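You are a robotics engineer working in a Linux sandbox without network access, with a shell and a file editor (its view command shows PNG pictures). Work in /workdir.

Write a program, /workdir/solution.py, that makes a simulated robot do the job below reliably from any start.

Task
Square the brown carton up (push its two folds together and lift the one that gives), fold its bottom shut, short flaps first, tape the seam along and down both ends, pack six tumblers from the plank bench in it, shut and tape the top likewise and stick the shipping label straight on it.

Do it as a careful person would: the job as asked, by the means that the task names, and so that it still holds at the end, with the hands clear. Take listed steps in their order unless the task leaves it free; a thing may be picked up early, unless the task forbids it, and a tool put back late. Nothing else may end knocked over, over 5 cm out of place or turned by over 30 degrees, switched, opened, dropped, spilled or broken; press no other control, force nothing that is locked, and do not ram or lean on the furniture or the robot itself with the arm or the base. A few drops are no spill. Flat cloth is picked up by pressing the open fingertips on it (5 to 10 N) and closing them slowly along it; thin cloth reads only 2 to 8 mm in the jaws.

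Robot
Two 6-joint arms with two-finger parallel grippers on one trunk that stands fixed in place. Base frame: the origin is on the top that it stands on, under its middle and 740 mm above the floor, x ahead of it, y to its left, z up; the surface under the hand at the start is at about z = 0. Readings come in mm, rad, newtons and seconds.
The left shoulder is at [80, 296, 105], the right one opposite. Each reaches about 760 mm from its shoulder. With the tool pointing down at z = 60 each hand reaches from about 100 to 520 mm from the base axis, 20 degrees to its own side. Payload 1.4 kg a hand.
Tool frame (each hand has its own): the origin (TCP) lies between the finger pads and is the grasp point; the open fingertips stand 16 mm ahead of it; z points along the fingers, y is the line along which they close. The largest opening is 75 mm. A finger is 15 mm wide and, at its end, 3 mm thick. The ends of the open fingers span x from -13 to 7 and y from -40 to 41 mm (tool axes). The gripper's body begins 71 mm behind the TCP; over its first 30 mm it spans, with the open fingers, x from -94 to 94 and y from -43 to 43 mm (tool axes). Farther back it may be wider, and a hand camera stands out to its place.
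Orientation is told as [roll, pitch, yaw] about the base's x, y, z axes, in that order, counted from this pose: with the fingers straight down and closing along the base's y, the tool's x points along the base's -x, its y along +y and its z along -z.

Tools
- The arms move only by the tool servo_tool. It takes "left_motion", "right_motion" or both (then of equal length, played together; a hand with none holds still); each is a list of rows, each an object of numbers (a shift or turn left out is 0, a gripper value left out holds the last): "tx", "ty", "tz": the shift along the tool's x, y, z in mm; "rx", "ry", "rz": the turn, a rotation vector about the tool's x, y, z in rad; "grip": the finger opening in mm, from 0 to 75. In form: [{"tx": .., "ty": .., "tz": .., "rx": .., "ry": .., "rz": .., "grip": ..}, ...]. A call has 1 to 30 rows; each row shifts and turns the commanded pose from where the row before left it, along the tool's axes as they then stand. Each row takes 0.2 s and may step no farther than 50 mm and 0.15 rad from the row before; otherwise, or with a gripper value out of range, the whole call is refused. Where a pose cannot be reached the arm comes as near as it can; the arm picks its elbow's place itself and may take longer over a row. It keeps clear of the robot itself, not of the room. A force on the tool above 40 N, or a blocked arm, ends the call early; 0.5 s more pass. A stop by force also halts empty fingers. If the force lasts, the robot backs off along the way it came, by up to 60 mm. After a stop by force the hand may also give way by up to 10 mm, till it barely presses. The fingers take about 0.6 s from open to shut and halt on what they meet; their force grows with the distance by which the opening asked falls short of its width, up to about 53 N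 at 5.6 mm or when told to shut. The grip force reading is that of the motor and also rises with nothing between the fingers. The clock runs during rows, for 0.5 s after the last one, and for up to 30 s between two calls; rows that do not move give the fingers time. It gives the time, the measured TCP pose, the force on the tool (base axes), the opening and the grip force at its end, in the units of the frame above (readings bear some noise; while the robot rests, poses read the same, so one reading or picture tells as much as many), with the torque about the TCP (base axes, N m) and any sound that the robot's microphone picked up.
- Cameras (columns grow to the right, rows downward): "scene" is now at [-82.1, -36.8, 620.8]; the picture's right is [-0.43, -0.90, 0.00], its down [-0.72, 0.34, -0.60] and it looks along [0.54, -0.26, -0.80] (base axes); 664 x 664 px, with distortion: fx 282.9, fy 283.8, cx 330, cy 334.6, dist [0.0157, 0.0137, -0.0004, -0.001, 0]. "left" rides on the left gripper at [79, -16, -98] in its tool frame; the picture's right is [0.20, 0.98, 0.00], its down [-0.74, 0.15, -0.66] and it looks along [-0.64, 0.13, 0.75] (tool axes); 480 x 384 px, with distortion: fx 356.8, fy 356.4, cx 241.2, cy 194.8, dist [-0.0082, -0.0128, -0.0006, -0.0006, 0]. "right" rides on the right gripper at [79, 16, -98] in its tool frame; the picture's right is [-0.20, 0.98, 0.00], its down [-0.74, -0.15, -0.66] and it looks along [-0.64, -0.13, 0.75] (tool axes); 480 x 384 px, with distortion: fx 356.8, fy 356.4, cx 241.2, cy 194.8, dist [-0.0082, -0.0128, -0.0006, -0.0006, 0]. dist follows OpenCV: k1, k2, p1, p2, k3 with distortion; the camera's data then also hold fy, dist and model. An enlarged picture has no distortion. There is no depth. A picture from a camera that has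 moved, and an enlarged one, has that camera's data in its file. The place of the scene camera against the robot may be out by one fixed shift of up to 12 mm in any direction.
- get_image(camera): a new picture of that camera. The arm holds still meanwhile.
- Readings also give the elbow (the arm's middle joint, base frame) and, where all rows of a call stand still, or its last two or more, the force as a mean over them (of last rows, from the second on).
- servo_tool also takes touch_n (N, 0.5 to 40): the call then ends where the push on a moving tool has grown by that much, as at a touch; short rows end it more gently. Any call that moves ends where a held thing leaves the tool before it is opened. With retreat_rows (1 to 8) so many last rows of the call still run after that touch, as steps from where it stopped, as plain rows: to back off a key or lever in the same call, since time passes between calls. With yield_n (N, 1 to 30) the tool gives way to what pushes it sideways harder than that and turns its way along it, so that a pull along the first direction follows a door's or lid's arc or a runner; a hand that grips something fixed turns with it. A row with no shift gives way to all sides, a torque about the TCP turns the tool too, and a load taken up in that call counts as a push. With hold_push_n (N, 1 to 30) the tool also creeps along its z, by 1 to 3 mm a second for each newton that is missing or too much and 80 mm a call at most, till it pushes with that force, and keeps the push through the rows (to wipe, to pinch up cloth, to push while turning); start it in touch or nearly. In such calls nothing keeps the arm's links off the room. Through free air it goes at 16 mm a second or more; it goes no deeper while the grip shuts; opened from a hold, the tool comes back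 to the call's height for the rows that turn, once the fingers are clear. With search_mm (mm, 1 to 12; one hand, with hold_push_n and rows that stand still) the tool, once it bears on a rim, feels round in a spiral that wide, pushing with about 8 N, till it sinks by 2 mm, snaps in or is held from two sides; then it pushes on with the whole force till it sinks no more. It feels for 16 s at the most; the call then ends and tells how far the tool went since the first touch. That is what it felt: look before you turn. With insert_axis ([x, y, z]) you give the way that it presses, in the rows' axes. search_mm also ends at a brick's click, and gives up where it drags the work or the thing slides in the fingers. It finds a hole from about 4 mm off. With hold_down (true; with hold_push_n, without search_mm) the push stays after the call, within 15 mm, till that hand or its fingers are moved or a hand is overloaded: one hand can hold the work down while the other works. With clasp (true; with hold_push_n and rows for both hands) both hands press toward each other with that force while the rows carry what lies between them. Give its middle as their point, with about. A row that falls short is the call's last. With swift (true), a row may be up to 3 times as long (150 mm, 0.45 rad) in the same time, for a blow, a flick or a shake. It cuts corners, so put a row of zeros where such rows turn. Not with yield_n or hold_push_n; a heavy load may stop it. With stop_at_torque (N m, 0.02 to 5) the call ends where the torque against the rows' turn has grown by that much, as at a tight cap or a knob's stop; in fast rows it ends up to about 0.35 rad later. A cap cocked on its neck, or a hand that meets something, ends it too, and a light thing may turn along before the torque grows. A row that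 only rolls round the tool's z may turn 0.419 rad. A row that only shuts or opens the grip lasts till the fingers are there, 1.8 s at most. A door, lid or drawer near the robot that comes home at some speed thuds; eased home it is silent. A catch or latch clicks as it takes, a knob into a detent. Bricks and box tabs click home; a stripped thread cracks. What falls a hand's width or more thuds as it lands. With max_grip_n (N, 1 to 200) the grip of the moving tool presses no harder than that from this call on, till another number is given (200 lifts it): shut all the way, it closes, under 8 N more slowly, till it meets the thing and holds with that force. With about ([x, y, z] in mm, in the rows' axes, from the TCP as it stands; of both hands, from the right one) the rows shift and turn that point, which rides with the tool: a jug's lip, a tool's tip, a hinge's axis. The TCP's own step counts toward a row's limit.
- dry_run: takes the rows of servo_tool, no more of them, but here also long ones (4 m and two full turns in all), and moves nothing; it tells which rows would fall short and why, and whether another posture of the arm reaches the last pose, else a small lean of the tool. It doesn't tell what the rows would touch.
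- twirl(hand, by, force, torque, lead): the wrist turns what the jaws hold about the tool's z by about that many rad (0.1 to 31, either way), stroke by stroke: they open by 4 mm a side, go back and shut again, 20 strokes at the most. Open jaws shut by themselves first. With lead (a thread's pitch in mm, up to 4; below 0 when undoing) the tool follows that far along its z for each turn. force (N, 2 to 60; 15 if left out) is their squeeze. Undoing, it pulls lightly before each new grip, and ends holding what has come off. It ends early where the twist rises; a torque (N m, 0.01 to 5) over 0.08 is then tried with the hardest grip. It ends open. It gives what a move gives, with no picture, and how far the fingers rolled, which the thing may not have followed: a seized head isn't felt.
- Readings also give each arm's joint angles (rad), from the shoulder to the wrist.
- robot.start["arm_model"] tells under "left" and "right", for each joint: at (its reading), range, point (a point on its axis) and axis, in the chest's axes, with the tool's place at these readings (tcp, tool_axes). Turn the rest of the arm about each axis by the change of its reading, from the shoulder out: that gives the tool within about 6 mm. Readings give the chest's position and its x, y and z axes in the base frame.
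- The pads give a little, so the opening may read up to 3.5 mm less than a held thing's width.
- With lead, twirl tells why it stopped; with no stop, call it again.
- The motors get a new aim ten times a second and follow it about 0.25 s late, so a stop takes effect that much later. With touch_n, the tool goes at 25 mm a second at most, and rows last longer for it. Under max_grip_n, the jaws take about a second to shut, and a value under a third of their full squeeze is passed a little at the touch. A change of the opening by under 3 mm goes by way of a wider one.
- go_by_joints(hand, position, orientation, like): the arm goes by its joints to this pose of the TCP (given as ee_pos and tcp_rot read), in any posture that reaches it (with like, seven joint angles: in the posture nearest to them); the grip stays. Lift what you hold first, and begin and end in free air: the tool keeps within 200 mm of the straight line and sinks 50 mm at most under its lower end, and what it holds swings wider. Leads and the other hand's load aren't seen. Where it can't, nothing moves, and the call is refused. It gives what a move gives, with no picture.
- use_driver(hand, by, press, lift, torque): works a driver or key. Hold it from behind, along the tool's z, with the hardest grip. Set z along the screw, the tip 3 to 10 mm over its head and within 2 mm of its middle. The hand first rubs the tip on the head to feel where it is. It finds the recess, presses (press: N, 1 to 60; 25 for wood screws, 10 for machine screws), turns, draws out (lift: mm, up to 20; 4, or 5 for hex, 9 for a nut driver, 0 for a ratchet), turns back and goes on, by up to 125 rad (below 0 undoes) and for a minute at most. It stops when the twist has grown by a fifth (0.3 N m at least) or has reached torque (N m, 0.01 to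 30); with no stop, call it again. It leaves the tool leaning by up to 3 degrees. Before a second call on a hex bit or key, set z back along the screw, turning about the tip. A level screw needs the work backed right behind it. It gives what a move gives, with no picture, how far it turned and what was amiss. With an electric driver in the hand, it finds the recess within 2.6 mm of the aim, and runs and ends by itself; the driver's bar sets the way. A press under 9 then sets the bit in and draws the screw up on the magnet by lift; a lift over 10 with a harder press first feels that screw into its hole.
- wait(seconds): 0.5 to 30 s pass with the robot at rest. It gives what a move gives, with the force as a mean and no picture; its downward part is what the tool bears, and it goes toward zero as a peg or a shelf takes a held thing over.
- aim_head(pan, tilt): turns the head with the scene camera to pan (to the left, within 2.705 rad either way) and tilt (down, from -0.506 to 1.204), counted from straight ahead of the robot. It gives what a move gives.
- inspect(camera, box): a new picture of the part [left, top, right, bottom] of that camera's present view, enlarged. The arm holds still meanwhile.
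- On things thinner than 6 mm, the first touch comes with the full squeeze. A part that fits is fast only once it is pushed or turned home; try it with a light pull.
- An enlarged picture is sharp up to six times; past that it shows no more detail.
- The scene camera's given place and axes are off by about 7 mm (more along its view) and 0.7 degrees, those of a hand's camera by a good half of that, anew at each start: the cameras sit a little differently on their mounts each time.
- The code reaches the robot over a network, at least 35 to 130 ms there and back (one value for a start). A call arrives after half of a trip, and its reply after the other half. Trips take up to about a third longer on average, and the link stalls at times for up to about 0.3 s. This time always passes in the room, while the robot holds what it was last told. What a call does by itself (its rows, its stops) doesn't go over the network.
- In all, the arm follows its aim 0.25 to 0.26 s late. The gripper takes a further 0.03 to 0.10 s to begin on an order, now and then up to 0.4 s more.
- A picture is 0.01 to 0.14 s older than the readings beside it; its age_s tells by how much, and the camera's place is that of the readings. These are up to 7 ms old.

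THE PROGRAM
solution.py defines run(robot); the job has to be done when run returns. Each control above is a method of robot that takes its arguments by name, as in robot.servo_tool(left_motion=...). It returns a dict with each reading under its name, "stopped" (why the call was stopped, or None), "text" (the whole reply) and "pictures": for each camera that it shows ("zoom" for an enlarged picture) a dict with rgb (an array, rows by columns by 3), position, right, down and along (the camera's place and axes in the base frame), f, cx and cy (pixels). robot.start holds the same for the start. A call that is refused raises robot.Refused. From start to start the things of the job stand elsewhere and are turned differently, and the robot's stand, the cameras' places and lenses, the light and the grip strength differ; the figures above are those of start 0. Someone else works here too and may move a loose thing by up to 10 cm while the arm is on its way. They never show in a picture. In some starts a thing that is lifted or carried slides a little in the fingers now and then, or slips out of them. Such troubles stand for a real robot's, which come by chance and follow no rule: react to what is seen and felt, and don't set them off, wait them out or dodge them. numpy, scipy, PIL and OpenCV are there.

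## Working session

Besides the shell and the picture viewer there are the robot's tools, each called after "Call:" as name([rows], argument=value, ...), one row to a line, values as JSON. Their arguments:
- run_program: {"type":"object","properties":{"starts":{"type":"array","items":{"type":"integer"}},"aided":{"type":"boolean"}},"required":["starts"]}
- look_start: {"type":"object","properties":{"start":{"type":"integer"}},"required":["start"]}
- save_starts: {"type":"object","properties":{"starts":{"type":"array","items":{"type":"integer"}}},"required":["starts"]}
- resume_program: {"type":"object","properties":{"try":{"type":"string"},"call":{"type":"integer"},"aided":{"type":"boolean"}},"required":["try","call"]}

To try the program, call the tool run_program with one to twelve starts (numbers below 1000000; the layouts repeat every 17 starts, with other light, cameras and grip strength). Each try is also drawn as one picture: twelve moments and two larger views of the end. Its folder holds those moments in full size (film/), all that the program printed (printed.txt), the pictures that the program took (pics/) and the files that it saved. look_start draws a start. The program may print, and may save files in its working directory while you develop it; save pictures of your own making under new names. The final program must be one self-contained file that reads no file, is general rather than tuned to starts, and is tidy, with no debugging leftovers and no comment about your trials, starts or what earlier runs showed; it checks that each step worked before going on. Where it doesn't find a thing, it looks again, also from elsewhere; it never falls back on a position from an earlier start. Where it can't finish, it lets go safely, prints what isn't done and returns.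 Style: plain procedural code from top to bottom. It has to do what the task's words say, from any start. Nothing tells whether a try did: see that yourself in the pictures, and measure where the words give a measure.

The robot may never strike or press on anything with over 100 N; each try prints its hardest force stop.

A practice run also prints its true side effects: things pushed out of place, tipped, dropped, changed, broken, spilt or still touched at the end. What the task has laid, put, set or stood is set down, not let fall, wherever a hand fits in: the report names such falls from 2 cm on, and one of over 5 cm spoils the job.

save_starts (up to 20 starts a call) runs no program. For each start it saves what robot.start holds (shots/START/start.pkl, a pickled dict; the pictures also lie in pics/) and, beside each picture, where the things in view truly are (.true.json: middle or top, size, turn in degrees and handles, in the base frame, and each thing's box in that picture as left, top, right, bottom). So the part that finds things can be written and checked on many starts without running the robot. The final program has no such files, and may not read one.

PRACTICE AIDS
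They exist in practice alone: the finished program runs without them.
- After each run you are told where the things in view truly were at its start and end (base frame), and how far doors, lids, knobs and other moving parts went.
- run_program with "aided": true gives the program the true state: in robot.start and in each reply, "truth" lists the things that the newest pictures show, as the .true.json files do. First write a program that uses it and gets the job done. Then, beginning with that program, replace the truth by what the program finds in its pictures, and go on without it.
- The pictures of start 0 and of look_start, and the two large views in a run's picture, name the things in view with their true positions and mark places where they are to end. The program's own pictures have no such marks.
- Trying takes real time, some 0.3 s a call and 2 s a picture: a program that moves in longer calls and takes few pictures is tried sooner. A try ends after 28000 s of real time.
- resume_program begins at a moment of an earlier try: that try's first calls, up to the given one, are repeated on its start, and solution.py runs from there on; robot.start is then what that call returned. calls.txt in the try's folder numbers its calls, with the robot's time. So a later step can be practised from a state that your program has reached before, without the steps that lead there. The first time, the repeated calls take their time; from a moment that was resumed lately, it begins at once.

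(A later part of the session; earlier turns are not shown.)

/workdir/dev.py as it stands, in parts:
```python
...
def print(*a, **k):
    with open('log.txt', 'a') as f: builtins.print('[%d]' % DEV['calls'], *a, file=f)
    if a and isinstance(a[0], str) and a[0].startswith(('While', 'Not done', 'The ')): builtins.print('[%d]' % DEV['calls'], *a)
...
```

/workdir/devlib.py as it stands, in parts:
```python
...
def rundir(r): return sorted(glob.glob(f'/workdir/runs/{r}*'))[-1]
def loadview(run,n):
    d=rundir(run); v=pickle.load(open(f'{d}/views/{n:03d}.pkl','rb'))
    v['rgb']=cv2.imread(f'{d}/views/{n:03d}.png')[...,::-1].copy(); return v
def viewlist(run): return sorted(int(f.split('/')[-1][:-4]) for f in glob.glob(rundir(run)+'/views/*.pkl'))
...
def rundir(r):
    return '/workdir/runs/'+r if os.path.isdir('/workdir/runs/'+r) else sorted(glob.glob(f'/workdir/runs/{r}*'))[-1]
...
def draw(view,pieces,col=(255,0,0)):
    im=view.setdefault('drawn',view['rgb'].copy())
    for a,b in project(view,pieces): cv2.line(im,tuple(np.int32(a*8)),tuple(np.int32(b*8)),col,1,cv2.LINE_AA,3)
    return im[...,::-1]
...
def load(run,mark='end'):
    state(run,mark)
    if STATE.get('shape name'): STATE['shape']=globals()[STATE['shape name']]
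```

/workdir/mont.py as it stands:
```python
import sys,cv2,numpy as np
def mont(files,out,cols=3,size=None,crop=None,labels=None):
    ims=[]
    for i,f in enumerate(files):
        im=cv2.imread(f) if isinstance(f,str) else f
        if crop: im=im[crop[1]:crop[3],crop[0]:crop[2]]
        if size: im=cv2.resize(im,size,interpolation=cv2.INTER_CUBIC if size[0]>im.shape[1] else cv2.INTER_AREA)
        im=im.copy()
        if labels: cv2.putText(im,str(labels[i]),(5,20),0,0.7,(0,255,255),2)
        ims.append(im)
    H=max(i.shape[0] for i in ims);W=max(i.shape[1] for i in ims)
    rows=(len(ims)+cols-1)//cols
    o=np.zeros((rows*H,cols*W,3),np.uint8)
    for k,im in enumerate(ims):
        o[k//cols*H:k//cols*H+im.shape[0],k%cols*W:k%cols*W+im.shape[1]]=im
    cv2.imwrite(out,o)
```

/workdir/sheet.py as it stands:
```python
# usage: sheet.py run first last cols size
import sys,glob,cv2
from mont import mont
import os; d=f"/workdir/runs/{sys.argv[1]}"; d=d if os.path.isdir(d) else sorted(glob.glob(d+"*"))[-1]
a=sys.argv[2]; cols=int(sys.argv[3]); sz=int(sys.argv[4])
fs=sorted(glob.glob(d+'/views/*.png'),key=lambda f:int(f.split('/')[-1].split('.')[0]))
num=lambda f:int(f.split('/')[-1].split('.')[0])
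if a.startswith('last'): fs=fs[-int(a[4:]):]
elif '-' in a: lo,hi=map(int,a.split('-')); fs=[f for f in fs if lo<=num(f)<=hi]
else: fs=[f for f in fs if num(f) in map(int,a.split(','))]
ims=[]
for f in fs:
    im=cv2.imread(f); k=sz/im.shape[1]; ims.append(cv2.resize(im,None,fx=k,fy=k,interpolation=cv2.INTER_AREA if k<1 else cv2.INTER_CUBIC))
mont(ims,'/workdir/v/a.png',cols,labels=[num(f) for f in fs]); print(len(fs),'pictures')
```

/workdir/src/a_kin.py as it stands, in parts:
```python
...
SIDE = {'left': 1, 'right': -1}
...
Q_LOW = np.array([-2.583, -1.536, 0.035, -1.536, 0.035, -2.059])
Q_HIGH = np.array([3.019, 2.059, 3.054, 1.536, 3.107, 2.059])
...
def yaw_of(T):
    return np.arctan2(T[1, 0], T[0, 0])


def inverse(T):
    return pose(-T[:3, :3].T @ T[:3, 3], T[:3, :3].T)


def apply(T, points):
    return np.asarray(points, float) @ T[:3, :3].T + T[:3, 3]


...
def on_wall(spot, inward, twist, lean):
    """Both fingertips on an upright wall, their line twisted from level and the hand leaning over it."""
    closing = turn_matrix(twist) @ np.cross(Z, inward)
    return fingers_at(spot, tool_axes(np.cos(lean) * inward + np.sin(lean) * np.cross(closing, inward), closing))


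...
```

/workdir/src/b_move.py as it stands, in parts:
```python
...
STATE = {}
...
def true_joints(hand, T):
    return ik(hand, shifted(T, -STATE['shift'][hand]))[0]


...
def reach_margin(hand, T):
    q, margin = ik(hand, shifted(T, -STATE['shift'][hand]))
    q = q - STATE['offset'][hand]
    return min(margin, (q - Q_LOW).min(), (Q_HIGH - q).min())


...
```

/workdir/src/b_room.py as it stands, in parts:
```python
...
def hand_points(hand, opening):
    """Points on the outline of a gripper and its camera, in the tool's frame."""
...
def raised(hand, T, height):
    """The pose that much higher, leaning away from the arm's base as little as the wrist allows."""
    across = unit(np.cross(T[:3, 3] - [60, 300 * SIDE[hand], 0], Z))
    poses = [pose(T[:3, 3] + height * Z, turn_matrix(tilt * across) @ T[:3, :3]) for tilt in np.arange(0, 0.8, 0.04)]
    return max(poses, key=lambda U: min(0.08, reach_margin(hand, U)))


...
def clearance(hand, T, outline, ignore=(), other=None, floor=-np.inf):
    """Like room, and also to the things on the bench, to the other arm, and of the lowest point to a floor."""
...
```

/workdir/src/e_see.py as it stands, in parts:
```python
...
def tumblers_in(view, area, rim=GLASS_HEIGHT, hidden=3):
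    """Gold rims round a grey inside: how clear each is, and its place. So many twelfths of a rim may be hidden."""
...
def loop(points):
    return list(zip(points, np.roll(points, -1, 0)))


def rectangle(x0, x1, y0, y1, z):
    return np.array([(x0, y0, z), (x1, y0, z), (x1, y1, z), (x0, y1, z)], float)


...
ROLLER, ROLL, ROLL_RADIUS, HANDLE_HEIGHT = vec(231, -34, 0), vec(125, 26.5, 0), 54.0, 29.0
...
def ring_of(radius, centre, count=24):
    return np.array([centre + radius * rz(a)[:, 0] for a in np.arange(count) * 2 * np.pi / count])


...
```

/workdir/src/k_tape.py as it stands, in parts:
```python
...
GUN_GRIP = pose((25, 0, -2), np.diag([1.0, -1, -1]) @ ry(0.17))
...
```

```bash
cd /workdir && cat src/d_cal.py src/c_cam.py; grep -n "def on_wall" -A14 src/a_kin.py; grep -n "def leaning" -A8 src/a_kin.py
```

```text
# ---------------------------------------------------------------- calibration

HOME = vec(0.0, 0.44, 1.3, 1.42, 1.57, 0.0)
PARKED = vec(0.15, -0.55, 1.2, 1.1, 1.57, 0.0)
AWAY = vec(-1.8, 0.4, 1.2, 1.2, 1.57, 0.0)
HEAD = (-0.25, 1.0)
BENCH_TILES = [(60, 300, -330, -10), (60, 300, -10, 310), (300, 580, -330, -10), (300, 580, -10, 310)]
CALIBRATION_POSES = [(0.87, -0.13, 1.78, 1.4, 1.6, -1.68), (1.03, -0.46, 1.81, 1.09, 2.15, -1.8),
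                     (1.05, -0.31, 2.24, 0.61, 2.28, -1.49), (1.49, 0.29, 1.46, 1.38, 2.34, -1.82),
                     (1.2, -0.1, 1.8, 1.2, 2.0, -0.7), (0.9, -0.2, 1.9, 1.35, 1.5, 0.2),
                     (0.78, 0.47, 1.44, 1.4, 0.82, 1.14), (1.0, 0.16, 1.28, 1.34, 1.66, 1.82),
                     (0.5, -0.46, 2.17, 0.5, 0.81, 1.83), (0.39, -0.01, 1.91, 1.26, 0.99, 1.79)]


def calibrated_poses(x, scene_T, hand_views):
    """The cameras' poses for a guess x of all errors, each in units of its usual size."""
    fix = {'scene_fix': pose(9 * x[:3], turn_matrix(0.01 * x[3:6])), 'offset': {}, 'shift': {}, 'mount': {},
           'sag': 0.003 * np.r_[0, 0.55 + 0.5 * x[6], 0.6 + 0.7 * x[7], 1.0 + 2 * x[8], 0, 0]}
    for hand, own in (('left', x[9:24]), ('right', x[24:39])):
        fix['offset'][hand] = own[:6] * [0.02, 0.02, 0.025, 0.06, 0.04, 0.04]
        fix['mount'][hand] = pose(3 * own[6:9], turn_matrix(0.006 * own[9:12]))
        fix['shift'][hand] = 6 * own[12:] + (fk(hand, HOME) - fk(hand, HOME + fix['offset'][hand]))[:3, 3]
    poses = []
    for view in hand_views:
        hand = view['hand']
        tool = fk(hand, view['q'] + fix['offset'][hand] + fix['sag'] * view['load'])
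        poses.append(shifted(tool, fix['shift'][hand]) @ view['in_tool'] @ fix['mount'][hand])
    return fix, scene_T @ fix['scene_fix'], poses


def calibration_errors(x, scene_T, hand_views):
    _, scene, poses = calibrated_poses(x, scene_T, hand_views)
    errors = []
    for view, T in zip(hand_views, poses):
        seen = apply(inverse(T), hit_level(scene, view['scene_rays']))
        errors.append((seen[:, :2] / seen[:, 2:] - view['rays'][:, :2] / view['rays'][:, 2:]).ravel() * 350)
    return np.concatenate(errors)


def solve_calibration(tiles, hand_views):
    scene_T, x = tiles[0]['T'], np.zeros(39)
    grid = level_grid(40, 580, -350, 330, 1.0)
    for within, scales in ((110, (10, 2)), (6, (1.5,))):
        _, scene, poses = calibrated_poses(x, scene_T, hand_views)
        places, descriptors = [], []
        for tile, (x0, x1, y0, y1) in zip(tiles, BENCH_TILES):
            found = bench_features(tile | {'T': scene}, level_grid(x0 - 15, x1 + 15, y0 - 15, y1 + 15, 1.0))
            own = ((found[0][:, :2] >= [x0, y0]) & (found[0][:, :2] < [x1, y1])).all(1)
            places.append(found[0][own])
            descriptors.append(found[1][own])
        bench = np.vstack(places), np.vstack(descriptors)
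        useful = []
        for view, T in zip(hand_views, poses):
            pairs = match_features(bench_features(view | {'T': T}, grid), bench, within)
            if pairs is not None:
                some = np.linspace(0, len(pairs[0]) - 1, min(50, len(pairs[0]))).astype(int)
                useful.append(view | {'rays': apply(inverse(T), pairs[0][some]),
                                      'scene_rays': apply(inverse(scene), pairs[1][some])})
        if min(sum(v['hand'] == hand for v in useful) for hand in SIDE) < 5:
            raise Trouble('the hand cameras do not make out the bench')
        for scale in scales:
            def cost(x):
                e = calibration_errors(x, scene_T, useful)
                return np.r_[np.sign(e) * scale * np.sqrt(np.log1p((e / scale) ** 2)) / 3, x]
            x = least_squares(cost, x, max_nfev=12).x
        spread = np.median(np.abs(calibration_errors(x, scene_T, useful)))
        print('calibration', len(useful), round(spread, 2), np.abs(x).max().round(1))  # DEV
    if spread > 2:
        raise Trouble('the cameras do not agree with the arms')
    return calibrated_poses(x, scene_T, hand_views)[0]


def calibrate():
    """Finds the joints' offsets and the cameras' true places from the bench's grain, seen by all cameras."""
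    swing(left=PARKED, right=PARKED)
    STATE['robot'].aim_head(pan=HEAD[0], tilt=HEAD[1])
    overview = STATE['overview'] = look('scene')
    tiles = [look_at(level_grid(x0 - 15, x1 + 15, y0 - 15, y1 + 15, 10)) for x0, x1, y0, y1 in BENCH_TILES]
    hand_views = []
    for hand in SIDE:
        for goal in CALIBRATION_POSES:
            swing(**{hand: goal})
            q = ik(hand, read_pose(hand))[0]
            hand_views.append(look(hand) | {'hand': hand, 'q': q, 'load': gravity_load(hand, q)})
        swing(**{hand: PARKED})
    STATE.update(solve_calibration(tiles, hand_views))
    overview['T'] = overview['T'] @ STATE['scene_fix']
    STATE['bench hue'] = {name: bench_hue([v for v in [overview] + hand_views if v['name'] == name]) for name in ('scene', *SIDE)}


# ---------------------------------------------------------------- cameras

def camera_from(picture):
    """A picture with its camera's pose as told by the robot."""
    return {'rgb': picture['rgb'], 'dist': np.array(picture.get('dist', np.zeros(5)), float),
            'K': np.array([[picture['f'], 0, picture['cx']], [0, picture.get('fy', picture['f']), picture['cy']], [0, 0, 1]]),
            'T': pose(picture['position'], Rotation.from_matrix(
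                np.column_stack([picture['right'], picture['down'], picture['along']])).as_matrix())}


def look(name, box=None):
    """A new picture (enlarged if a box is given) with the calibrated pose of its camera."""
    if box is None:
        reading = STATE['robot'].get_image(camera=name)
    else:
        reading = STATE['robot'].inspect(camera=name, box=[float(b) for b in box])
    view = camera_from(reading['pictures'][name if box is None else 'zoom']) | {'name': name}
    if name == 'scene':
        view['T'] = view['T'] @ STATE['scene_fix']
    else:
        view['in_tool'] = inverse(read_pose(name)) @ view['T'] @ STATE['mount'][name]
        view['T'] = where(name) @ view['in_tool']
    STATE['truth'] = reading.get('truth')  # DEV
    DEV_VIEW(name, view)  # DEV
    return view


def project(view, points):
    c = apply(inverse(view['T']), points)
    x, y = c[..., 0] / np.maximum(c[..., 2], 1e-3), c[..., 1] / np.maximum(c[..., 2], 1e-3)
    k1, k2, p1, p2, k3 = view['dist']
    if view['dist'].any():
        x, y = np.clip(x, -3, 3), np.clip(y, -3, 3)
        r2 = np.minimum(x * x + y * y, 3.5)
        g = 1 + r2 * (k1 + r2 * (k2 + r2 * k3))
        x, y = x * g + 2 * p1 * x * y + p2 * (r2 + 2 * x * x), y * g + p1 * (r2 + 2 * y * y) + 2 * p2 * x * y
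    K = view['K']
    return np.stack([K[0, 0] * x + K[0, 2], K[1, 1] * y + K[1, 2]], -1)


def camera_rays(view, pixels):
    flat = cv2.undistortPoints(np.asarray(pixels, float).reshape(-1, 1, 2), view['K'], view['dist']).reshape(-1, 2)
    return np.column_stack([flat, np.ones(len(flat))])


def hit_level(T, rays, z=0.0):
    d = rays @ T[:3, :3].T
    return T[:3, 3] + d * ((z - T[2, 3]) / np.minimum(d[:, 2], -1e-6))[:, None]


def on_level(view, pixels, z=0.0):
    return hit_level(view['T'], camera_rays(view, pixels), z)


def sample(view, points, image=None):
    """The picture's values at points in space, and whether they lie in it."""
    image = view['rgb'] if image is None else image
    uv = project(view, points).astype(np.float32)
    inside = (uv >= 0).all(-1) & (uv[..., 0] <= image.shape[1] - 1) & (uv[..., 1] <= image.shape[0] - 1)
    return cv2.remap(image, uv[..., 0], uv[..., 1], cv2.INTER_LINEAR, borderMode=cv2.BORDER_REPLICATE), inside


def level_grid(x0, x1, y0, y1, cell, z=0.0):
    """Points of a level plane, laid out as seen from above with x up and y to the left."""
    xs, ys = np.meshgrid(np.arange(x1, x0, -cell), np.arange(y1, y0, -cell), indexing='ij')
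    return np.stack([xs, ys, np.full(xs.shape, float(z))], -1)


def look_at(points, margin=12, least=110):
    """An enlarged scene picture that holds these points."""
    whole = STATE['overview']
    uv = project(whole, points).reshape(-1, 2)
    size = whole['rgb'].shape[0]
    side = min(size, max(least, np.ptp(uv, axis=0).max() + 2 * margin))
    corner = np.clip((uv.min(0) + uv.max(0) - side) / 2, 0, size - side)
    return look('scene', [*corner, *(corner + side)])


def bench_features(view, grid):
    """Features of the bench's grain: their places on the bench and their descriptors."""
    image, inside = sample(view, grid)
    grey = np.log(cv2.cvtColor(image, cv2.COLOR_RGB2GRAY).astype(np.float32) + 10)
    grey = cv2.GaussianBlur(grey, (0, 0), 1.2) - cv2.GaussianBlur(grey, (0, 0), 15)
    soft = cv2.GaussianBlur(image, (0, 0), 3).astype(np.float32)
    brown = soft[..., 0] > 1.3 * soft[..., 2] + 5
    mask = cv2.erode((inside & brown).astype(np.uint8), np.ones((13, 13), np.uint8))
    keys, descriptors = cv2.SIFT_create(contrastThreshold=0.02).detectAndCompute(
        np.clip(128 + 500 * grey, 0, 255).astype(np.uint8), mask)
    if descriptors is None:
        return np.zeros((0, 3)), np.zeros((0, 128), np.float32)
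    at = np.array([k.pt for k in keys])
    return grid[0, 0] + at[:, 1:] * (grid[1, 0] - grid[0, 0]) + at[:, :1] * (grid[0, 1] - grid[0, 0]), descriptors


def match_features(a, b, within):
    """Pairs of bench points from two feature sets that agree on one plane."""
    if min(len(a[0]), len(b[0])) < 10:
        return None
    near = np.zeros((len(a[0]), len(b[0])), np.uint8)
    for i, place in enumerate(a[0]):
        near[i] = np.abs(b[0][:, :2] - place[:2]).max(1) < within
    pairs = np.array([(m[0].queryIdx, m[0].trainIdx) for m in cv2.BFMatcher().knnMatch(a[1], b[1], 2, near)
                      if m and m[0].distance < (0.75 * m[1].distance if len(m) == 2 else 260)])
    if len(pairs) < 20:
        return None
    pa, pb = a[0][pairs[:, 0]], b[0][pairs[:, 1]]
    good = cv2.findHomography(pa[:, :2], pb[:, :2], cv2.RANSAC, 2.0)[1].ravel() > 0
    return (pa[good], pb[good]) if good.sum() >= 20 else None
102:def on_wall(spot, inward, twist, lean):
103-    """Both fingertips on an upright wall, their line twisted from level and the hand leaning over it."""
104-    closing = turn_matrix(twist) @ np.cross(Z, inward)
105-    return fingers_at(spot, tool_axes(np.cos(lean) * inward + np.sin(lean) * np.cross(closing, inward), closing))
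106-
107-
108-def base_distance(hand, spot):
109-    return np.hypot(spot[0] - 60, spot[1] - 300 * SIDE[hand])
110-
111-
112-def bearing(spot, hand='right'):
113-    """The direction from an arm's base to a spot."""
114-    return np.arctan2(spot[1] - 300 * SIDE[hand], spot[0] - 60)
115-
116-
93:def leaning(azimuth, tilt):
94-    """Fingers that point down and, by tilt, toward the azimuth; their closing line stays level."""
95-    return rz(azimuth) @ ry(-tilt) @ TOOL_DOWN
96-
97-
98-def fingers_at(tip, R, point=TIP):
99-    return pose(np.asarray(tip, float) - R @ point, R)
100-
101-
```

```bash
cd /workdir && cat > t.py <<'EOF'
from devlib import *
load('093_start23','trouble4')
print(STATE['offset'], STATE['shift'], STATE['carton'][:3,3], np.degrees(yaw_of(STATE['carton'])), STATE['shape name'])
frame=STATE['carton']; axis=frame[:3,1]; half=74
middle=apply(frame, STATE['shape']['height']*Z)
for hand in SIDE:
    inward=-SIDE[hand]*axis
    for lean in (0.3,0.45,0.6,0.75):
        print(hand, lean, [round(reach_margin(hand, raised(hand,on_wall(middle-(half+25)*inward,inward,0*Z,lean),up)),3) for up in (0,20,40,55,70)], [round(clearance(hand, raised(hand,on_wall(middle-(half+25)*inward,inward,0*Z,lean),up),hand_points(hand,30))) for up in (0,20,40,55,70)])
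T=raised('right',on_wall(middle-(half+25)*axis,axis,0*Z,0.6),70); print(true_joints('right',T), Q_LOW,Q_HIGH)
EOF
python3 t.py; sed -n 1,92p src/a_kin.py | grep -n "def ik" -A45
```

```text
{'left': array([-0.  , -0.01, -0.01, -0.04, -0.02, -0.  ]), 'right': array([-0.  , -0.02,  0.  ,  0.02, -0.01, -0.03])} {'left': array([-10.95,   0.69,  -4.59]), 'right': array([ 2.9 ,  2.8 , -7.31])} [200.44 -46.31   0.  ] 13.836901521971916 BOTTOM_TAPED
left 0.3 [np.float64(0.236), np.float64(0.315), np.float64(0.395), np.float64(0.456), np.float64(0.519)] [23, 23, 23, 26, 32]
left 0.45 [np.float64(0.39), np.float64(0.469), np.float64(0.551), np.float64(0.614), np.float64(0.677)] [22, 22, 22, 26, 32]
left 0.6 [np.float64(0.541), np.float64(0.621), np.float64(0.704), np.float64(0.768), np.float64(0.834)] [21, 21, 21, 25, 33]
left 0.75 [np.float64(0.69), np.float64(0.771), np.float64(0.792), np.float64(0.737), np.float64(0.684)] [20, 20, 20, 24, 34]
right 0.3 [np.float64(-0.216), np.float64(-0.216), np.float64(-0.274), np.float64(-0.335), np.float64(-0.396)] [-52, -52, -57, -64, -70]
right 0.45 [np.float64(0.074), np.float64(-0.008), np.float64(-0.089), np.float64(-0.149), np.float64(-0.208)] [22, -31, -39, -45, -51]
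right 0.6 [np.float64(0.192), np.float64(0.112), np.float64(0.087), np.float64(0.045), np.float64(-0.012)] [21, 21, 20, 19, -31]
right 0.75 [np.float64(0.259), np.float64(0.18), np.float64(0.104), np.float64(0.091), np.float64(0.1)] [20, 20, 20, 23, 25]
[ 0.04 -0.41  2.08  1.55  0.41 -2.  ] [-2.58 -1.54  0.04 -1.54  0.04 -2.06] [3.02 2.06 3.05 1.54 3.11 2.06]
```

```bash
cd /workdir && cat > t.py <<'EOF'
from devlib import *
import re
out=[]
for run in ['093_start23','093_start27','093_start31','093_start22','092_start4','092_start7']:
    load(run,'survey')
    for l in open(rundir(run)+'/log.txt'):
        m=re.match(r'\[(\d+)\] take (\w+) \[(.*?)\] \[(.*?)\]',l)
        if not m: continue
        n=int(m[1]); spot=np.array(m[3].split(),float); off=np.array(m[4].split(),float)
        v=loadview(run,n); x,y=spot
        tilt=np.arccos(-v['hands'][m[2]][2,2])
        if tilt<0.25 and n>300: continue
        res=[]
        for z in range(46,73,3):
            r=[(s,p) for s,p in tumblers_in(v,(x-25,x+25,y-25,y+25),rim=z,hidden=5) if np.hypot(*(p-spot))<40]
            res.append(max(r,key=lambda a:a[0]) if r else (0,spot))
        k=int(np.argmax([s for s,_ in res]))
        print(run,n,m[2],round(tilt,1),off,'z',46+3*k,(res[k][1]-spot).round(1),np.round([s for s,_ in res],2))
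EOF
python3 t.py
```

```text
093_start23 63 right 0.5 [-3.8 -0.1] z 58 [-3.5 -0. ] [0.76 0.88 0.93 0.99 1.   1.   1.   0.96 0.82]
093_start23 74 left 0.0 [-1.  -0.6] z 55 [-0.   0.9] [0.79 0.86 0.94 1.   1.   1.   1.   1.   1.  ]
093_start23 84 left 0.5 [ 3.2 -0.6] z 61 [-0.1  1.4] [0.62 0.68 0.78 0.85 0.97 1.   1.   1.   0.96]
093_start23 94 left 0.5 [ 0.1 -2.6] z 61 [-3.1  0.2] [0.62 0.71 0.82 0.89 0.95 0.95 0.9  0.82 0.66]
093_start23 104 left 0.5 [ 4.8 -1.4] z 61 [1.6 0.4] [0.65 0.71 0.78 0.87 0.98 1.   1.   1.   1.  ]
093_start23 105 left 0.5 [ 4.7 -1.4] z 61 [1.6 0.5] [0.65 0.71 0.78 0.86 0.98 1.   1.   1.   1.  ]
093_start23 115 left 0.7 [-15.5  -1.2] z 67 [7.9 4.4] [0.39 0.41 0.49 0.53 0.56 0.61 0.65 0.84 0.84]
093_start23 116 left 0.7 [-16.   -1.3] z 67 [7.5 4.4] [0.   0.42 0.48 0.52 0.56 0.6  0.71 0.84 0.84]
093_start23 138 left 0.7 [-15.7  -1.8] z 67 [7.1 4.4] [0.39 0.42 0.48 0.52 0.57 0.59 0.7  0.84 0.84]
093_start23 139 left 0.7 [-15.6  -1.8] z 70 [13.   8.2] [0.39 0.42 0.49 0.52 0.57 0.59 0.7  0.84 0.84]
093_start23 161 left 0.7 [-15.9  -1.8] z 70 [12.9  8.2] [0.   0.41 0.45 0.49 0.54 0.59 0.66 0.83 0.84]
093_start23 162 left 0.7 [-16.   -1.6] z 70 [12.8  8.4] [0.   0.4  0.45 0.49 0.54 0.6  0.64 0.83 0.84]
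093_start23 184 left 0.7 [-12.6  -1.4] z 70 [13.4  8.2] [0.4  0.43 0.46 0.47 0.52 0.57 0.73 0.84 0.84]
093_start23 185 left 0.7 [-12.7  -1.3] z 70 [13.4  8.3] [0.41 0.42 0.43 0.47 0.52 0.56 0.73 0.84 0.84]
093_start23 207 left 0.0 [-1.8 -0.7] z 64 [-5.   0.3] [0.73 0.81 0.87 0.96 0.98 0.99 0.99 0.98 0.96]
093_start27 66 left 0.0 [0.1 1.5] z 55 [1.7 0.7] [0.83 0.9  0.95 1.   1.   1.   1.   1.   1.  ]
093_start27 76 left 0.0 [1.  4.2] z 55 [2.9 3. ] [0.85 0.9  0.96 1.   1.   1.   1.   1.   1.  ]
093_start27 77 left 0.0 [0.2 2.6] z 58 [0.9 3. ] [0.83 0.86 0.94 0.99 1.   1.   1.   1.   1.  ]
093_start27 94 left 0.0 [-0.1  5.3] z 55 [1.1 3.6] [0.87 0.92 0.98 1.   1.   1.   1.   1.   1.  ]
093_start27 95 left 0.0 [0.4 4.6] z 55 [2.  3.4] [0.83 0.88 0.96 1.   1.   1.   1.   1.   1.  ]
093_start31 62 right 0.0 [-2.1  2.1] z 58 [-2.3  2. ] [0.74 0.81 0.88 0.96 1.   1.   1.   1.   1.  ]
093_start31 72 right 0.0 [-2.4  0.7] z 61 [-3.7  1.2] [0.67 0.73 0.8  0.89 0.98 1.   1.   1.   1.  ]
093_start31 82 right 0.0 [-2.1  0.2] z 58 [-2.4  0.2] [0.74 0.78 0.84 0.95 1.   1.   1.   1.   1.  ]
093_start31 92 right 0.0 [-1.5  1.4] z 58 [-1.8  1.5] [0.7  0.76 0.85 0.93 1.   1.   1.   1.   1.  ]
093_start31 103 left 0.0 [-2.2 -0. ] z 58 [-2.6 -0.4] [0.78 0.82 0.86 0.94 1.   1.   1.   1.   1.  ]
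093_start31 113 left 0.1 [0.8 0.8] z 61 [1.  1.3] [0.75 0.79 0.86 0.93 1.   1.   1.   1.   1.  ]
093_start22 69 right 0.1 [1.  2.7] z 58 [0.6 2.7] [0.73 0.79 0.89 0.98 1.   1.   1.   1.   0.98]
093_start22 79 right 0.0 [-1.   1.7] z 55 [0.2 1.8] [0.81 0.86 0.93 1.   1.   1.   1.   1.   1.  ]
093_start22 89 right 0.0 [0.3 2.9] z 55 [2.2 3.4] [0.82 0.88 0.99 1.   1.   1.   1.   1.   1.  ]
093_start22 100 left 0.0 [ 760.8 1088.3] z 46 [0. 0.] [0 0 0 0 0 0 0 0 0]
093_start22 101 left 0.0 [ 760.8 1088.3] z 46 [0. 0.] [0 0 0 0 0 0 0 0 0]
093_start22 117 right 0.0 [-0.7  1.7] z 58 [-0.8  2. ] [0.74 0.79 0.9  0.98 1.   1.   1.   1.   1.  ]
093_start22 128 left 0.5 [-0.8  0.7] z 61 [-2.8  4.5] [0.63 0.69 0.78 0.89 1.   1.   0.99 0.94 0.79]
093_start22 138 left 0.1 [0.4 0.8] z 58 [0.2 1.5] [0.79 0.85 0.92 0.98 1.   1.   1.   1.   1.  ]
092_start4 68 right 0.7 [-5.6 -0.1] z 55 [0.8 1.4] [0.64 0.74 0.89 1.   1.   1.   0.94 0.6  0.59]
092_start4 69 right 0.7 [-5.6 -0.1] z 55 [0.7 1.4] [0.64 0.74 0.89 1.   1.   1.   0.94 0.6  0.59]
092_start4 79 right 0.0 [-2.7  1.9] z 58 [-2.1  1.6] [0.74 0.78 0.87 0.96 1.   1.   1.   1.   1.  ]
092_start4 89 right 0.0 [-2.8  1.4] z 58 [-2.8  1.8] [0.74 0.8  0.84 0.93 1.   1.   1.   1.   1.  ]
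092_start4 100 left 0.0 [-1.3  0.3] z 58 [-1.3  0.2] [0.77 0.82 0.86 0.95 1.   1.   1.   1.   1.  ]
092_start4 111 right 0.0 [-2.7  2.3] z 58 [-2.9  2.5] [0.78 0.82 0.87 0.98 1.   1.   1.   1.   1.  ]
092_start4 122 left 0.1 [-0.   1.1] z 61 [ 2.2 -0.1] [0.7  0.74 0.8  0.88 0.96 1.   1.   1.   1.  ]
092_start7 69 right 0.0 [0.7 3.2] z 64 [2.8 6.3] [0.47 0.51 0.58 0.64 0.68 0.73 0.74 0.72 0.7 ]
092_start7 79 right 0.0 [-1.3  2. ] z 55 [-1.7 -1.2] [0.8  0.87 0.95 1.   1.   1.   1.   1.   1.  ]
092_start7 89 right 0.0 [-1.1  2.2] z 58 [-0.7  1.7] [0.81 0.86 0.96 0.99 1.   1.   1.   1.   1.  ]
092_start7 99 right 0.3 [ 691.7 1275.2] z 46 [0. 0.] [0 0 0 0 0 0 0 0 0]
092_start7 100 right 0.3 [ 691.7 1275.2] z 46 [0. 0.] [0 0 0 0 0 0 0 0 0]
092_start7 116 right 0.3 [-1.7  2.9] z 61 [-4.2  3.6] [0.63 0.71 0.79 0.92 1.   1.   1.   1.   0.95]
092_start7 127 left 0.4 [-1.1  0.9] z 61 [-1.9  4.5] [0.6  0.67 0.78 0.9  0.95 0.97 0.96 0.94 0.87]
092_start7 137 left 0.5 [0.4 0.8] z 61 [-0.8  4.6] [0.65 0.72 0.77 0.87 0.97 1.   1.   1.   0.97]
```

```bash
cd /workdir && for r in 093_start31 093_start22; do awk '/MARK make_room/,/MARK square_up/' runs/$r/log.txt | cut -c1-150 | grep -v "^\[[0-9]*\]        " | head -60; done; grep -h -E "^\[[0-9]+\] drag [0-9]" runs/092*/log.txt runs/083*/log.txt runs/093_start23/log.txt runs/08[12]*/log.txt
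```

```text
[126] MARK make_room clock 224.6 real 346 cpu 58
[126] route 21.913720228373396 17
[126] drag 530 45 margin 18
[128] confirm 0.98 0.98 1
[130]    drag -5.0 [ 5. -4. -7.]
[131]    drag -7.0 [ 6. -3. -7.]
[132]    drag -7.0 [ 4. -5. -7.]
[133]    drag -7.0 [ 4. -6. -6.]
[134]    drag -6.0 [ 1. -8. -6.]
[135]    drag -6.0 [ 1. -7. -6.]
[138]    carton [206. -31.] -77.4 [0.95 0.95 0.  ]
[138] route 21.997 3
[138] drag 17 13 margin 18
[140] confirm 0.97 0.97 0
[142]    drag -4.0 [ 2.  8. -5.]
[145]    carton [203. -21.] -80.3 [0.95 0.95 0.  ]
[145] route 21.997 3
[145] drag 11 10 margin 18
[147] confirm 0.96 0.96 0
[149]    drag -4.0 [-5.  3. -5.]
[152]    carton [198. -21.] -82.0 [0.96 0.96 0.  ]
[152] route 21.997 3
[152] drag 6 8 margin 18
[154] confirm 0.97 0.97 0
[156]    drag -3.0 [ 7. -2. -4.]
[159]    carton [200. -23.] -84.6 [0.95 0.95 0.  ]
[159] While squaring the carton up: the flat carton cannot be brought between the arms
[159]  ['square_up', 'fetch_carton']
[159] MARK trouble1 clock 302.5 real 446 cpu 64
[167] route 21.997 3
[167] drag 7 5 margin 18
[169] confirm 0.97 0.97 0
[171]    drag -4.0 [-3.  2. -4.]
[174]    carton [199. -23.] -84.8 [0.95 0.95 0.  ]
[174] route 21.997 3
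[174] drag 7 5 margin 18
[176] confirm 0.96 0.96 0
[178]    drag -4.0 [-2.  3. -5.]
[181]    carton [198. -22.] -84.9 [0.95 0.95 0.  ]
[181]    tight way left 4 [57, 6]
[183] confirm 0.96 0.96 0
[193]    fold 8.2 339 [0.3 1.5]
[195]    span -24 [40. 92.]
[196]    at 100 [166. 132.]
[199]    at 135 [217.  79.]
[203]    carton [202.  74.] -91.2 [ 0.86  0.27  0.89 -2.5 ]
[203] MARK square_up clock 390.5 real 550 cpu 77
[151] MARK make_room clock 257.4 real 395 cpu 74
[151] route 21.983 17
[151] drag 530 45 margin 18
[153] confirm 0.97 0.97 1
[155]    drag -5.0 [ 8.  5. -7.]
[156]    drag -7.0 [11.  4. -7.]
[157]    drag -7.0 [10.  2. -7.]
[158]    drag -7.0 [ 8.  1. -6.]
[159]    drag -6.0 [ 8. -1. -6.]
[160]    drag -6.0 [ 7. -2. -5.]
[163]    carton [213. -40.] -72.5 [0.95 0.95 0.  ]
[163] route 21.997 3
[163] drag 27 17 margin 18
[165] confirm 0.96 0.95 3
[167]    drag -4.0 [ 5. 11. -5.]
[170]    carton [206. -20.] -78.0 [0.95 0.95 0.  ]
[170] route 21.997 3
[170] drag 14 12 margin 18
[172] confirm 0.96 0.96 0
[174]    drag -4.0 [-8. -6. -4.]
[177]    carton [190. -28.] -84.3 [0.95 0.95 0.  ]
[177] route 21.997 3
[177] drag 7 6 margin 18
[179] confirm 0.94 0.94 0
[181]    drag -4.0 [ 5.  3. -5.]
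[184]    carton [195. -19.] -88.3 [0.92 0.92 0.  ]
[184] While squaring the carton up: the flat carton cannot be brought between the arms
[184]  ['square_up', 'fetch_carton']
[184] MARK trouble2 clock 334.3 real 487 cpu 80
[194] confirm 0.96 0.92 1
[204]    fold 8.2 339 [0.4 1.4]
[206]    span -24 [39. 91.]
[207]    at 100 [166. 132.]
[210]    at 135 [217.  86.]
[214]    carton [205.  69.] -92.8 [0.91 0.34 0.91 0.  ]
[214] MARK square_up clock 391.7 real 559 cpu 90
[143] drag 125 3 margin 18
[151] drag 6 5 margin 18
[118] drag 520 64 margin 18
[130] drag 9 23 margin 18
[138] drag 19 7 margin 18
[135] drag 529 45 margin 18
[147] drag 9 10 margin 18
[150] drag 589 38 margin 18
[162] drag 17 3 margin 18
[137] drag 125 3 margin 18
[147] drag 194 8 margin 18
[155] drag 13 7 margin 18
[130] drag 441 45 margin 12.799519501274531
[141] drag 23 5 margin 18
[146] drag 139 1 margin 18
[215] drag 418 68 margin 18
[226] drag 21 5 margin 18
[117] drag 471 42 margin 18
[128] drag 21 2 margin 18
[136] drag 198 5 margin 18
[129] drag 529 45 margin 18
[141] drag 9 10 margin 18
[166] drag 140 1 margin 18
[127] drag 471 42 margin 14.694088884826161
[138] drag 22 13 margin 18
[153] drag 126 3 margin 18
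[128] drag 529 45 margin 18
[156] drag 139 1 margin 18
[164] drag 9 5 margin 18
```

```bash
cd /workdir && awk '/MARK fold_top /,0' runs/093_start31/log.txt | cut -c1-170 | head -50; grep -h "gun along" runs/09[23]*/log.txt runs/08[1-3]*/log.txt | cut -c1-80 | paste - - ; cat runs/093_start31/printed.txt | tail -5; grep -i -E "slid|slip" runs/093_start31/*.txt | head
```

```text
[528] MARK fold_top clock 1053.6 real 1322 cpu 167
[530] gun [ 406.76 -596.18] 45.1 0.83 [ 458. -520.] []
[530] gun goal [ 406.76 -596.18] 45.11500054195648
[532] confirm gun 1.0 [-0.4  1.5  0. ] 0.3
[537] palm 14.345669551339732
[539] confirm 0.79 0.8 1
[542]    carton [193. -36.] 11.4 [0.77 0.  ]
[542]        C=([177,34,47.0],11,90) Fb=90 Ft=84 K=93 Kb=90 Kt=81 L=87 Lb=90 Lt=90 Rb=90 Rt=89
[542] palm 25
[545] gun along, sideways -24.5 -8.6 0.44
[546]    roll (-130, -41, 88, 0, 0) [126.  -4. -41.] [0. 2. 0.] 
[547]    roll (-116, -41, 88, 5.5, -1) [106.   1. -40.] [0. 1. 0.] rip
[548]    roll (-116, -25, 88, 5.5, -0.5) [105.  -0. -26.] [0. 2. 0.] rip, snap, rip
[549]    roll (-116, -4, 88, 5.5, -0.5) [105.  -1.  -6.] [0. 2. 0.] 
[550]    roll (-116, -4, 88, 1.5, 0) [109.   1.  -4.] [0. 2. 0.] 
[551]    roll (-116, 8, 88, 1.5, -1) [109.   0.   7.] [-5.  2.  0.] 
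[552]    roll (-94, 20, 88, 0, 0) [104.  -1.  23.] [-5.  2.  0.] 
[553]    roll (-94, 28, 88, 0, 0) [98.  1. 31.] [-5.  2.  0.] 
[554]    roll (-94, 12, 88, 0.5, 3) [108.  -6.   4.] [-5.  5.  0.] 
[555]    roll (-88, 12, 88, 1, 5.3) [108.  -7.  -4.] [-5. 10.  0.] 
[556]    roll (-48, 12, 88, 1, 5.3) [ 88.  -2. -11.] [-12.  11. -12.] 
[556] While taping the top: the roller is caught
[556]  ['tape_top', 'tape_shut', 'tape_seam', 'roll_on_top']
[556] MARK trouble2 clock 1110.5 real 1392 cpu 171
[558]        C=([163,32,47.0],9,90) Fb=90 Ft=90 K=93 Kb=90 Kt=90 L=87 Lt=90 R=87 Rb=90 Rt=90
[558] MARK end clock 1110.5 real 1395 cpu 171
[236] gun along, sideways -3.2 -0.8 0.48	[527] gun along, sideways 1.2 -1.8 0.49
[238] gun along, sideways 4.6 -20.8 0.45	[499] gun along, sideways 0.2 -7.5 0.49
[269] gun along, sideways -3.8 -5.4 0.46	[522] gun along, sideways -5.3 -4.1 0.48
[269] gun along, sideways 3.8 -1.3 0.42	[531] gun along, sideways -0.8 -1.2 0.49
[285] gun along, sideways -1.8 -6.2 0.49	[544] gun along, sideways -2.2 -5.8 0.49
[325] gun along, sideways -4.2 -4.4 0.48	[280] gun along, sideways -3.7 -6.9 0.47
[545] gun along, sideways -24.5 -8.6 0.44	[233] gun along, sideways -10.8 -8.0 0.48
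[503] gun along, sideways -6.8 -7.0 0.48	[229] gun along, sideways -10.0 -5.4 0.41
[507] gun along, sideways -28.8 -4.1 0.38	[263] gun along, sideways -23.2 -6.5 0.48
[224] gun along, sideways 1.8 -0.8 0.48	[235] gun along, sideways -1.1 -3.2 0.42
[497] gun along, sideways 0.2 -2.9 0.48	[240] gun along, sideways -1.5 -4.0 0.49
[523] gun along, sideways -1.9 -4.7 0.47	
[159] While squaring the carton up: the flat carton cannot be brought between the arms
[556] While taping the top: the roller is caught
halted
calls 558 clock 1110 real 1395
runs/093_start31/log.txt:[254]    slid -9.0 [ 0.  1. -3.]
runs/093_start31/log.txt:[261]    slid -4.0 [-11.   7.  -4.]
```

```bash
cd /workdir && grep -l -E "gun along, sideways -2[0-9]" runs/*/log.txt; for r in $(grep -l -E "gun along, sideways -2[38]\." runs/*/log.txt); do echo $r; grep -A13 -E "gun along, sideways -2[38]\." $r | cut -c1-130; done; python3 sheet.py 093_start31 545,558 2 700
```

```text
runs/082_start4/log.txt
runs/082_start9/log.txt
runs/093_start31/log.txt
runs/082_start4/log.txt
[507] gun along, sideways -28.8 -4.1 0.38
[507] While taping the top: the tape gun is not in the hand as it should be
[507]  ['tape_top', 'tape_shut', 'tape_seam', 'true_up_gun']
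[507] MARK trouble2 clock 949.0 real 1015 cpu 106
[509]        C=([174,35,47.0],10,90) Fb=90 Ft=90 K=93 Kb=90 Kt=90 L=87 Lt=90 R=87 Rt=90
[509] MARK end clock 949.0 real 1018 cpu 106
runs/082_start9/log.txt
[263] gun along, sideways -23.2 -6.5 0.48
[264]    roll (-130, -52, 88, 0, 0) [128.  -2. -56.] [0. 1. 0.] 
[265]    roll (-116, -52, 88, 5.5, -1) [109.   1. -52.] [0. 1. 0.] 
[266]    roll (-116, -25, 88, 5.5, -0.5) [109.  -0. -28.] [0. 1. 0.] rip
[267]    roll (-116, -4, 88, 5.5, -0.5) [109.   0.  -7.] [0. 1. 0.] 
[268]    roll (-116, -4, 88, 1.5, 0) [113.  -1.  -8.] [0. 1. 0.] rip
[269]    roll (-94, 12, 88, 0.5, 3) [111.  -6.   4.] [-1.  5.  0.] 
[270]    roll (-88, 12, 88, 1, 5.3) [110.  -9.  -9.] [-1. 10.  0.] 
[271]    roll (-48, 12, 88, 1, 5.3) [106.  -4. -12.] [-12.  13. -12.] rip
[272]        C=([180,32,116.0],-171,90) Fb=90 I=([192,-38,156.0],-171,None) K=93 Kb=90 Lb=90 R=87 Rb=90
[276]    roll (-10, 12, 70, 1, 5.3) [ 66. -19. -12.] [-12.  15. -12.] 
[277]    roll (35, 12, 55, 1, 5.3) [ 28. -29.  19.] [-12.  15. -12.] 
[278]    roll (70, 12, 42, 1, 5.3) [ -0. -49.  43.] [-12.  15.   7.] 
[279]    HEARD snap
2 pictures
```

View /workdir/v/a.png

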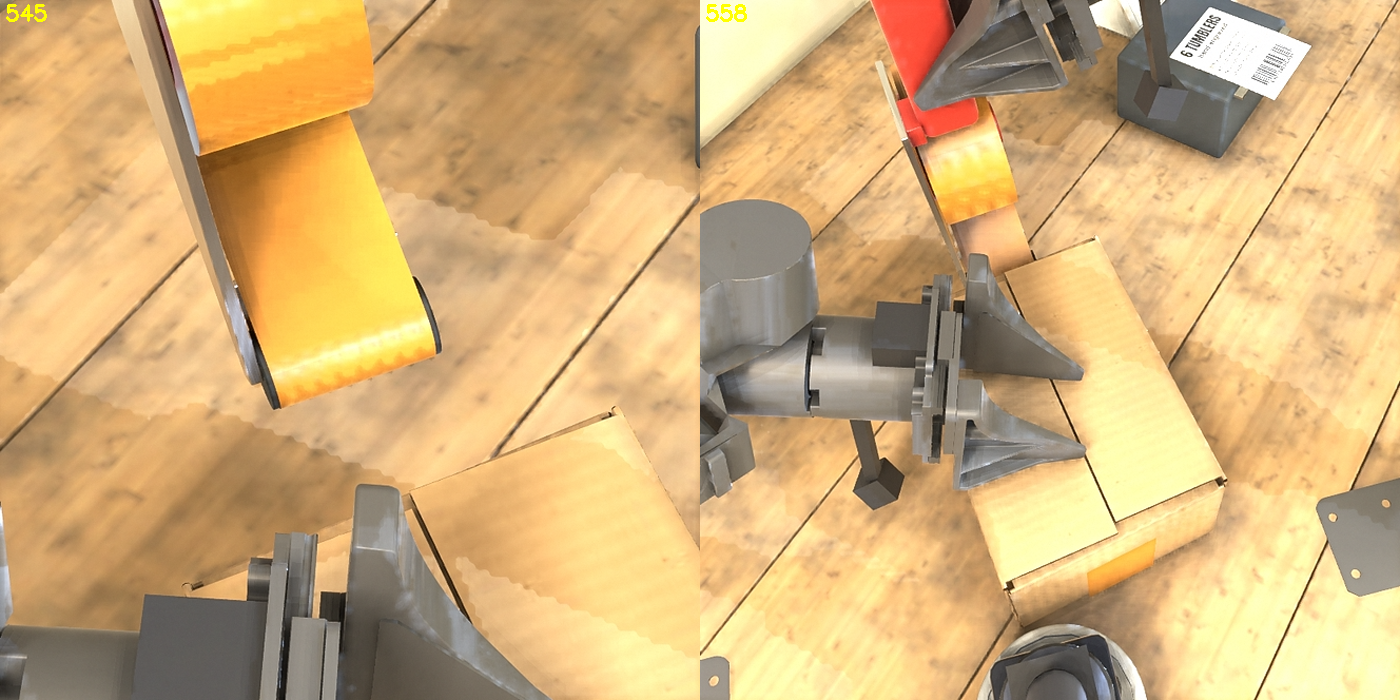

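```bash
cd /workdir && grep -A16 "gun along" runs/092_start4/log.txt | tail -17 | cut -c1-120; cat > t.py <<'EOF'
from devlib import *
ims=[]
for run,mk,ns in (('093_start31','trouble2',(545,558)),('092_start4','tape_top',(531,541))):
    load(run,mk); print(viewlist(run)[-30:] if run[2]=='2' else '', STATE['gun grip'][:3,3])
    for n in ns:
        if n not in viewlist(run): n=min(viewlist(run),key=lambda k:abs(k-n))
        v=loadview(run,n); T=v['hands']['right']
        for grip,col in ((GUN_GRIP,(0,0,255)),(STATE['gun grip'],(0,255,0))):
            gun=T@inverse(grip)
            for z in (-24,24):
                draw(v,np.array(loop(apply(gun,ring_of(12,ROLLER+z*Z)))),col); draw(v,np.array(loop(apply(gun,ring_of(54,ROLL+z*Z)))),col)
            draw(v,np.array(loop(apply(gun,rectangle(-64,55,-11,11,16)))),col)
        for s in (1,-1):
            P=apply(T,[(x,s*11,z) for x,z in ((7,-60),(7,16),(-4,16),(-62,-42))]); draw(v,np.stack([P[:-1],P[1:]],1),(255,0,255))
        ims.append(cv2.resize(v['drawn'][...,::-1],(700,700)))
cv2.imwrite('v/a.png',np.vstack([np.hstack(ims[:2]),np.hstack(ims[2:])]))
EOF
python3 t.py
```

```text
[522] gun along, sideways -5.3 -4.1 0.48
[523]    roll (-130, -41, 88, 0, 0) [126.  -0. -43.] [0. 0. 0.] 
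[524]    roll (-116, -41, 88, 5.5, -1) [109.   2. -41.] [ 0. -1.  0.] rip
[525]    roll (-116, -25, 88, 5.5, -0.5) [108.   1. -28.] [ 0. -2.  0.] rip
[526]    roll (-116, -4, 88, 5.5, -0.5) [108.  -0.  -7.] [ 0. -1.  0.] rip
[527]    roll (-116, -4, 88, 1.5, 0) [113.  -1.  -6.] [ 0. -1.  0.] 
[528]    roll (-116, 8, 88, 1.5, -1) [105.   1.   8.] [-1. -2.  0.] rip
[529]    roll (-94, 20, 88, 0, 0) [90. -3. 17.] [-1.  0.  0.] 
[530]    roll (-94, 12, 88, 0.5, 3) [85. -3. 11.] [-1.  2.  0.] 
[531]    roll (-88, 12, 88, 1, 5.3) [74. -1. 10.] [-1.  2.  0.] rip
[532]    roll (-48, 12, 88, 1, 5.3) [39.  3. 10.] [ 6.  1. -2.] rip
[533]        C=([179,36,47.0],11,90) Fb=90 Ft=90 K=92 Kb=90 Kt=90 L=88 Lt=90 R=88 Rb=90 Rt=90
[537]    roll (-10, 12, 70, 1, 5.3) [11.  1.  9.] [10. -0. -2.] rip
[538]    roll (35, 12, 55, 1, 5.3) [-31.  -0.   6.] [10.  0. -3.] rip, rip
[539]    roll (70, 12, 42, 1, 5.3) [-67.   4.   8.] [ 8. -2. -6.] rip
[540]    roll (92, 12, 35, 1, 5.3) [-90.   2.   8.] [ 7. -3. -4.] rip, rip
[541]    roll (128, 8, 30, 0, 0) [-122.   -3.    0.] [ 5. -1. -4.] 
 [48.42  0.   -3.19]
[483, 485, 489, 493, 495, 501, 504, 506, 507, 508, 510, 516, 519, 522, 533, 546, 561, 562, 563, 569, 570, 576, 577, 578, 579, 581, 588, 603, 608, 627] [30.65  0.   -2.42]
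```

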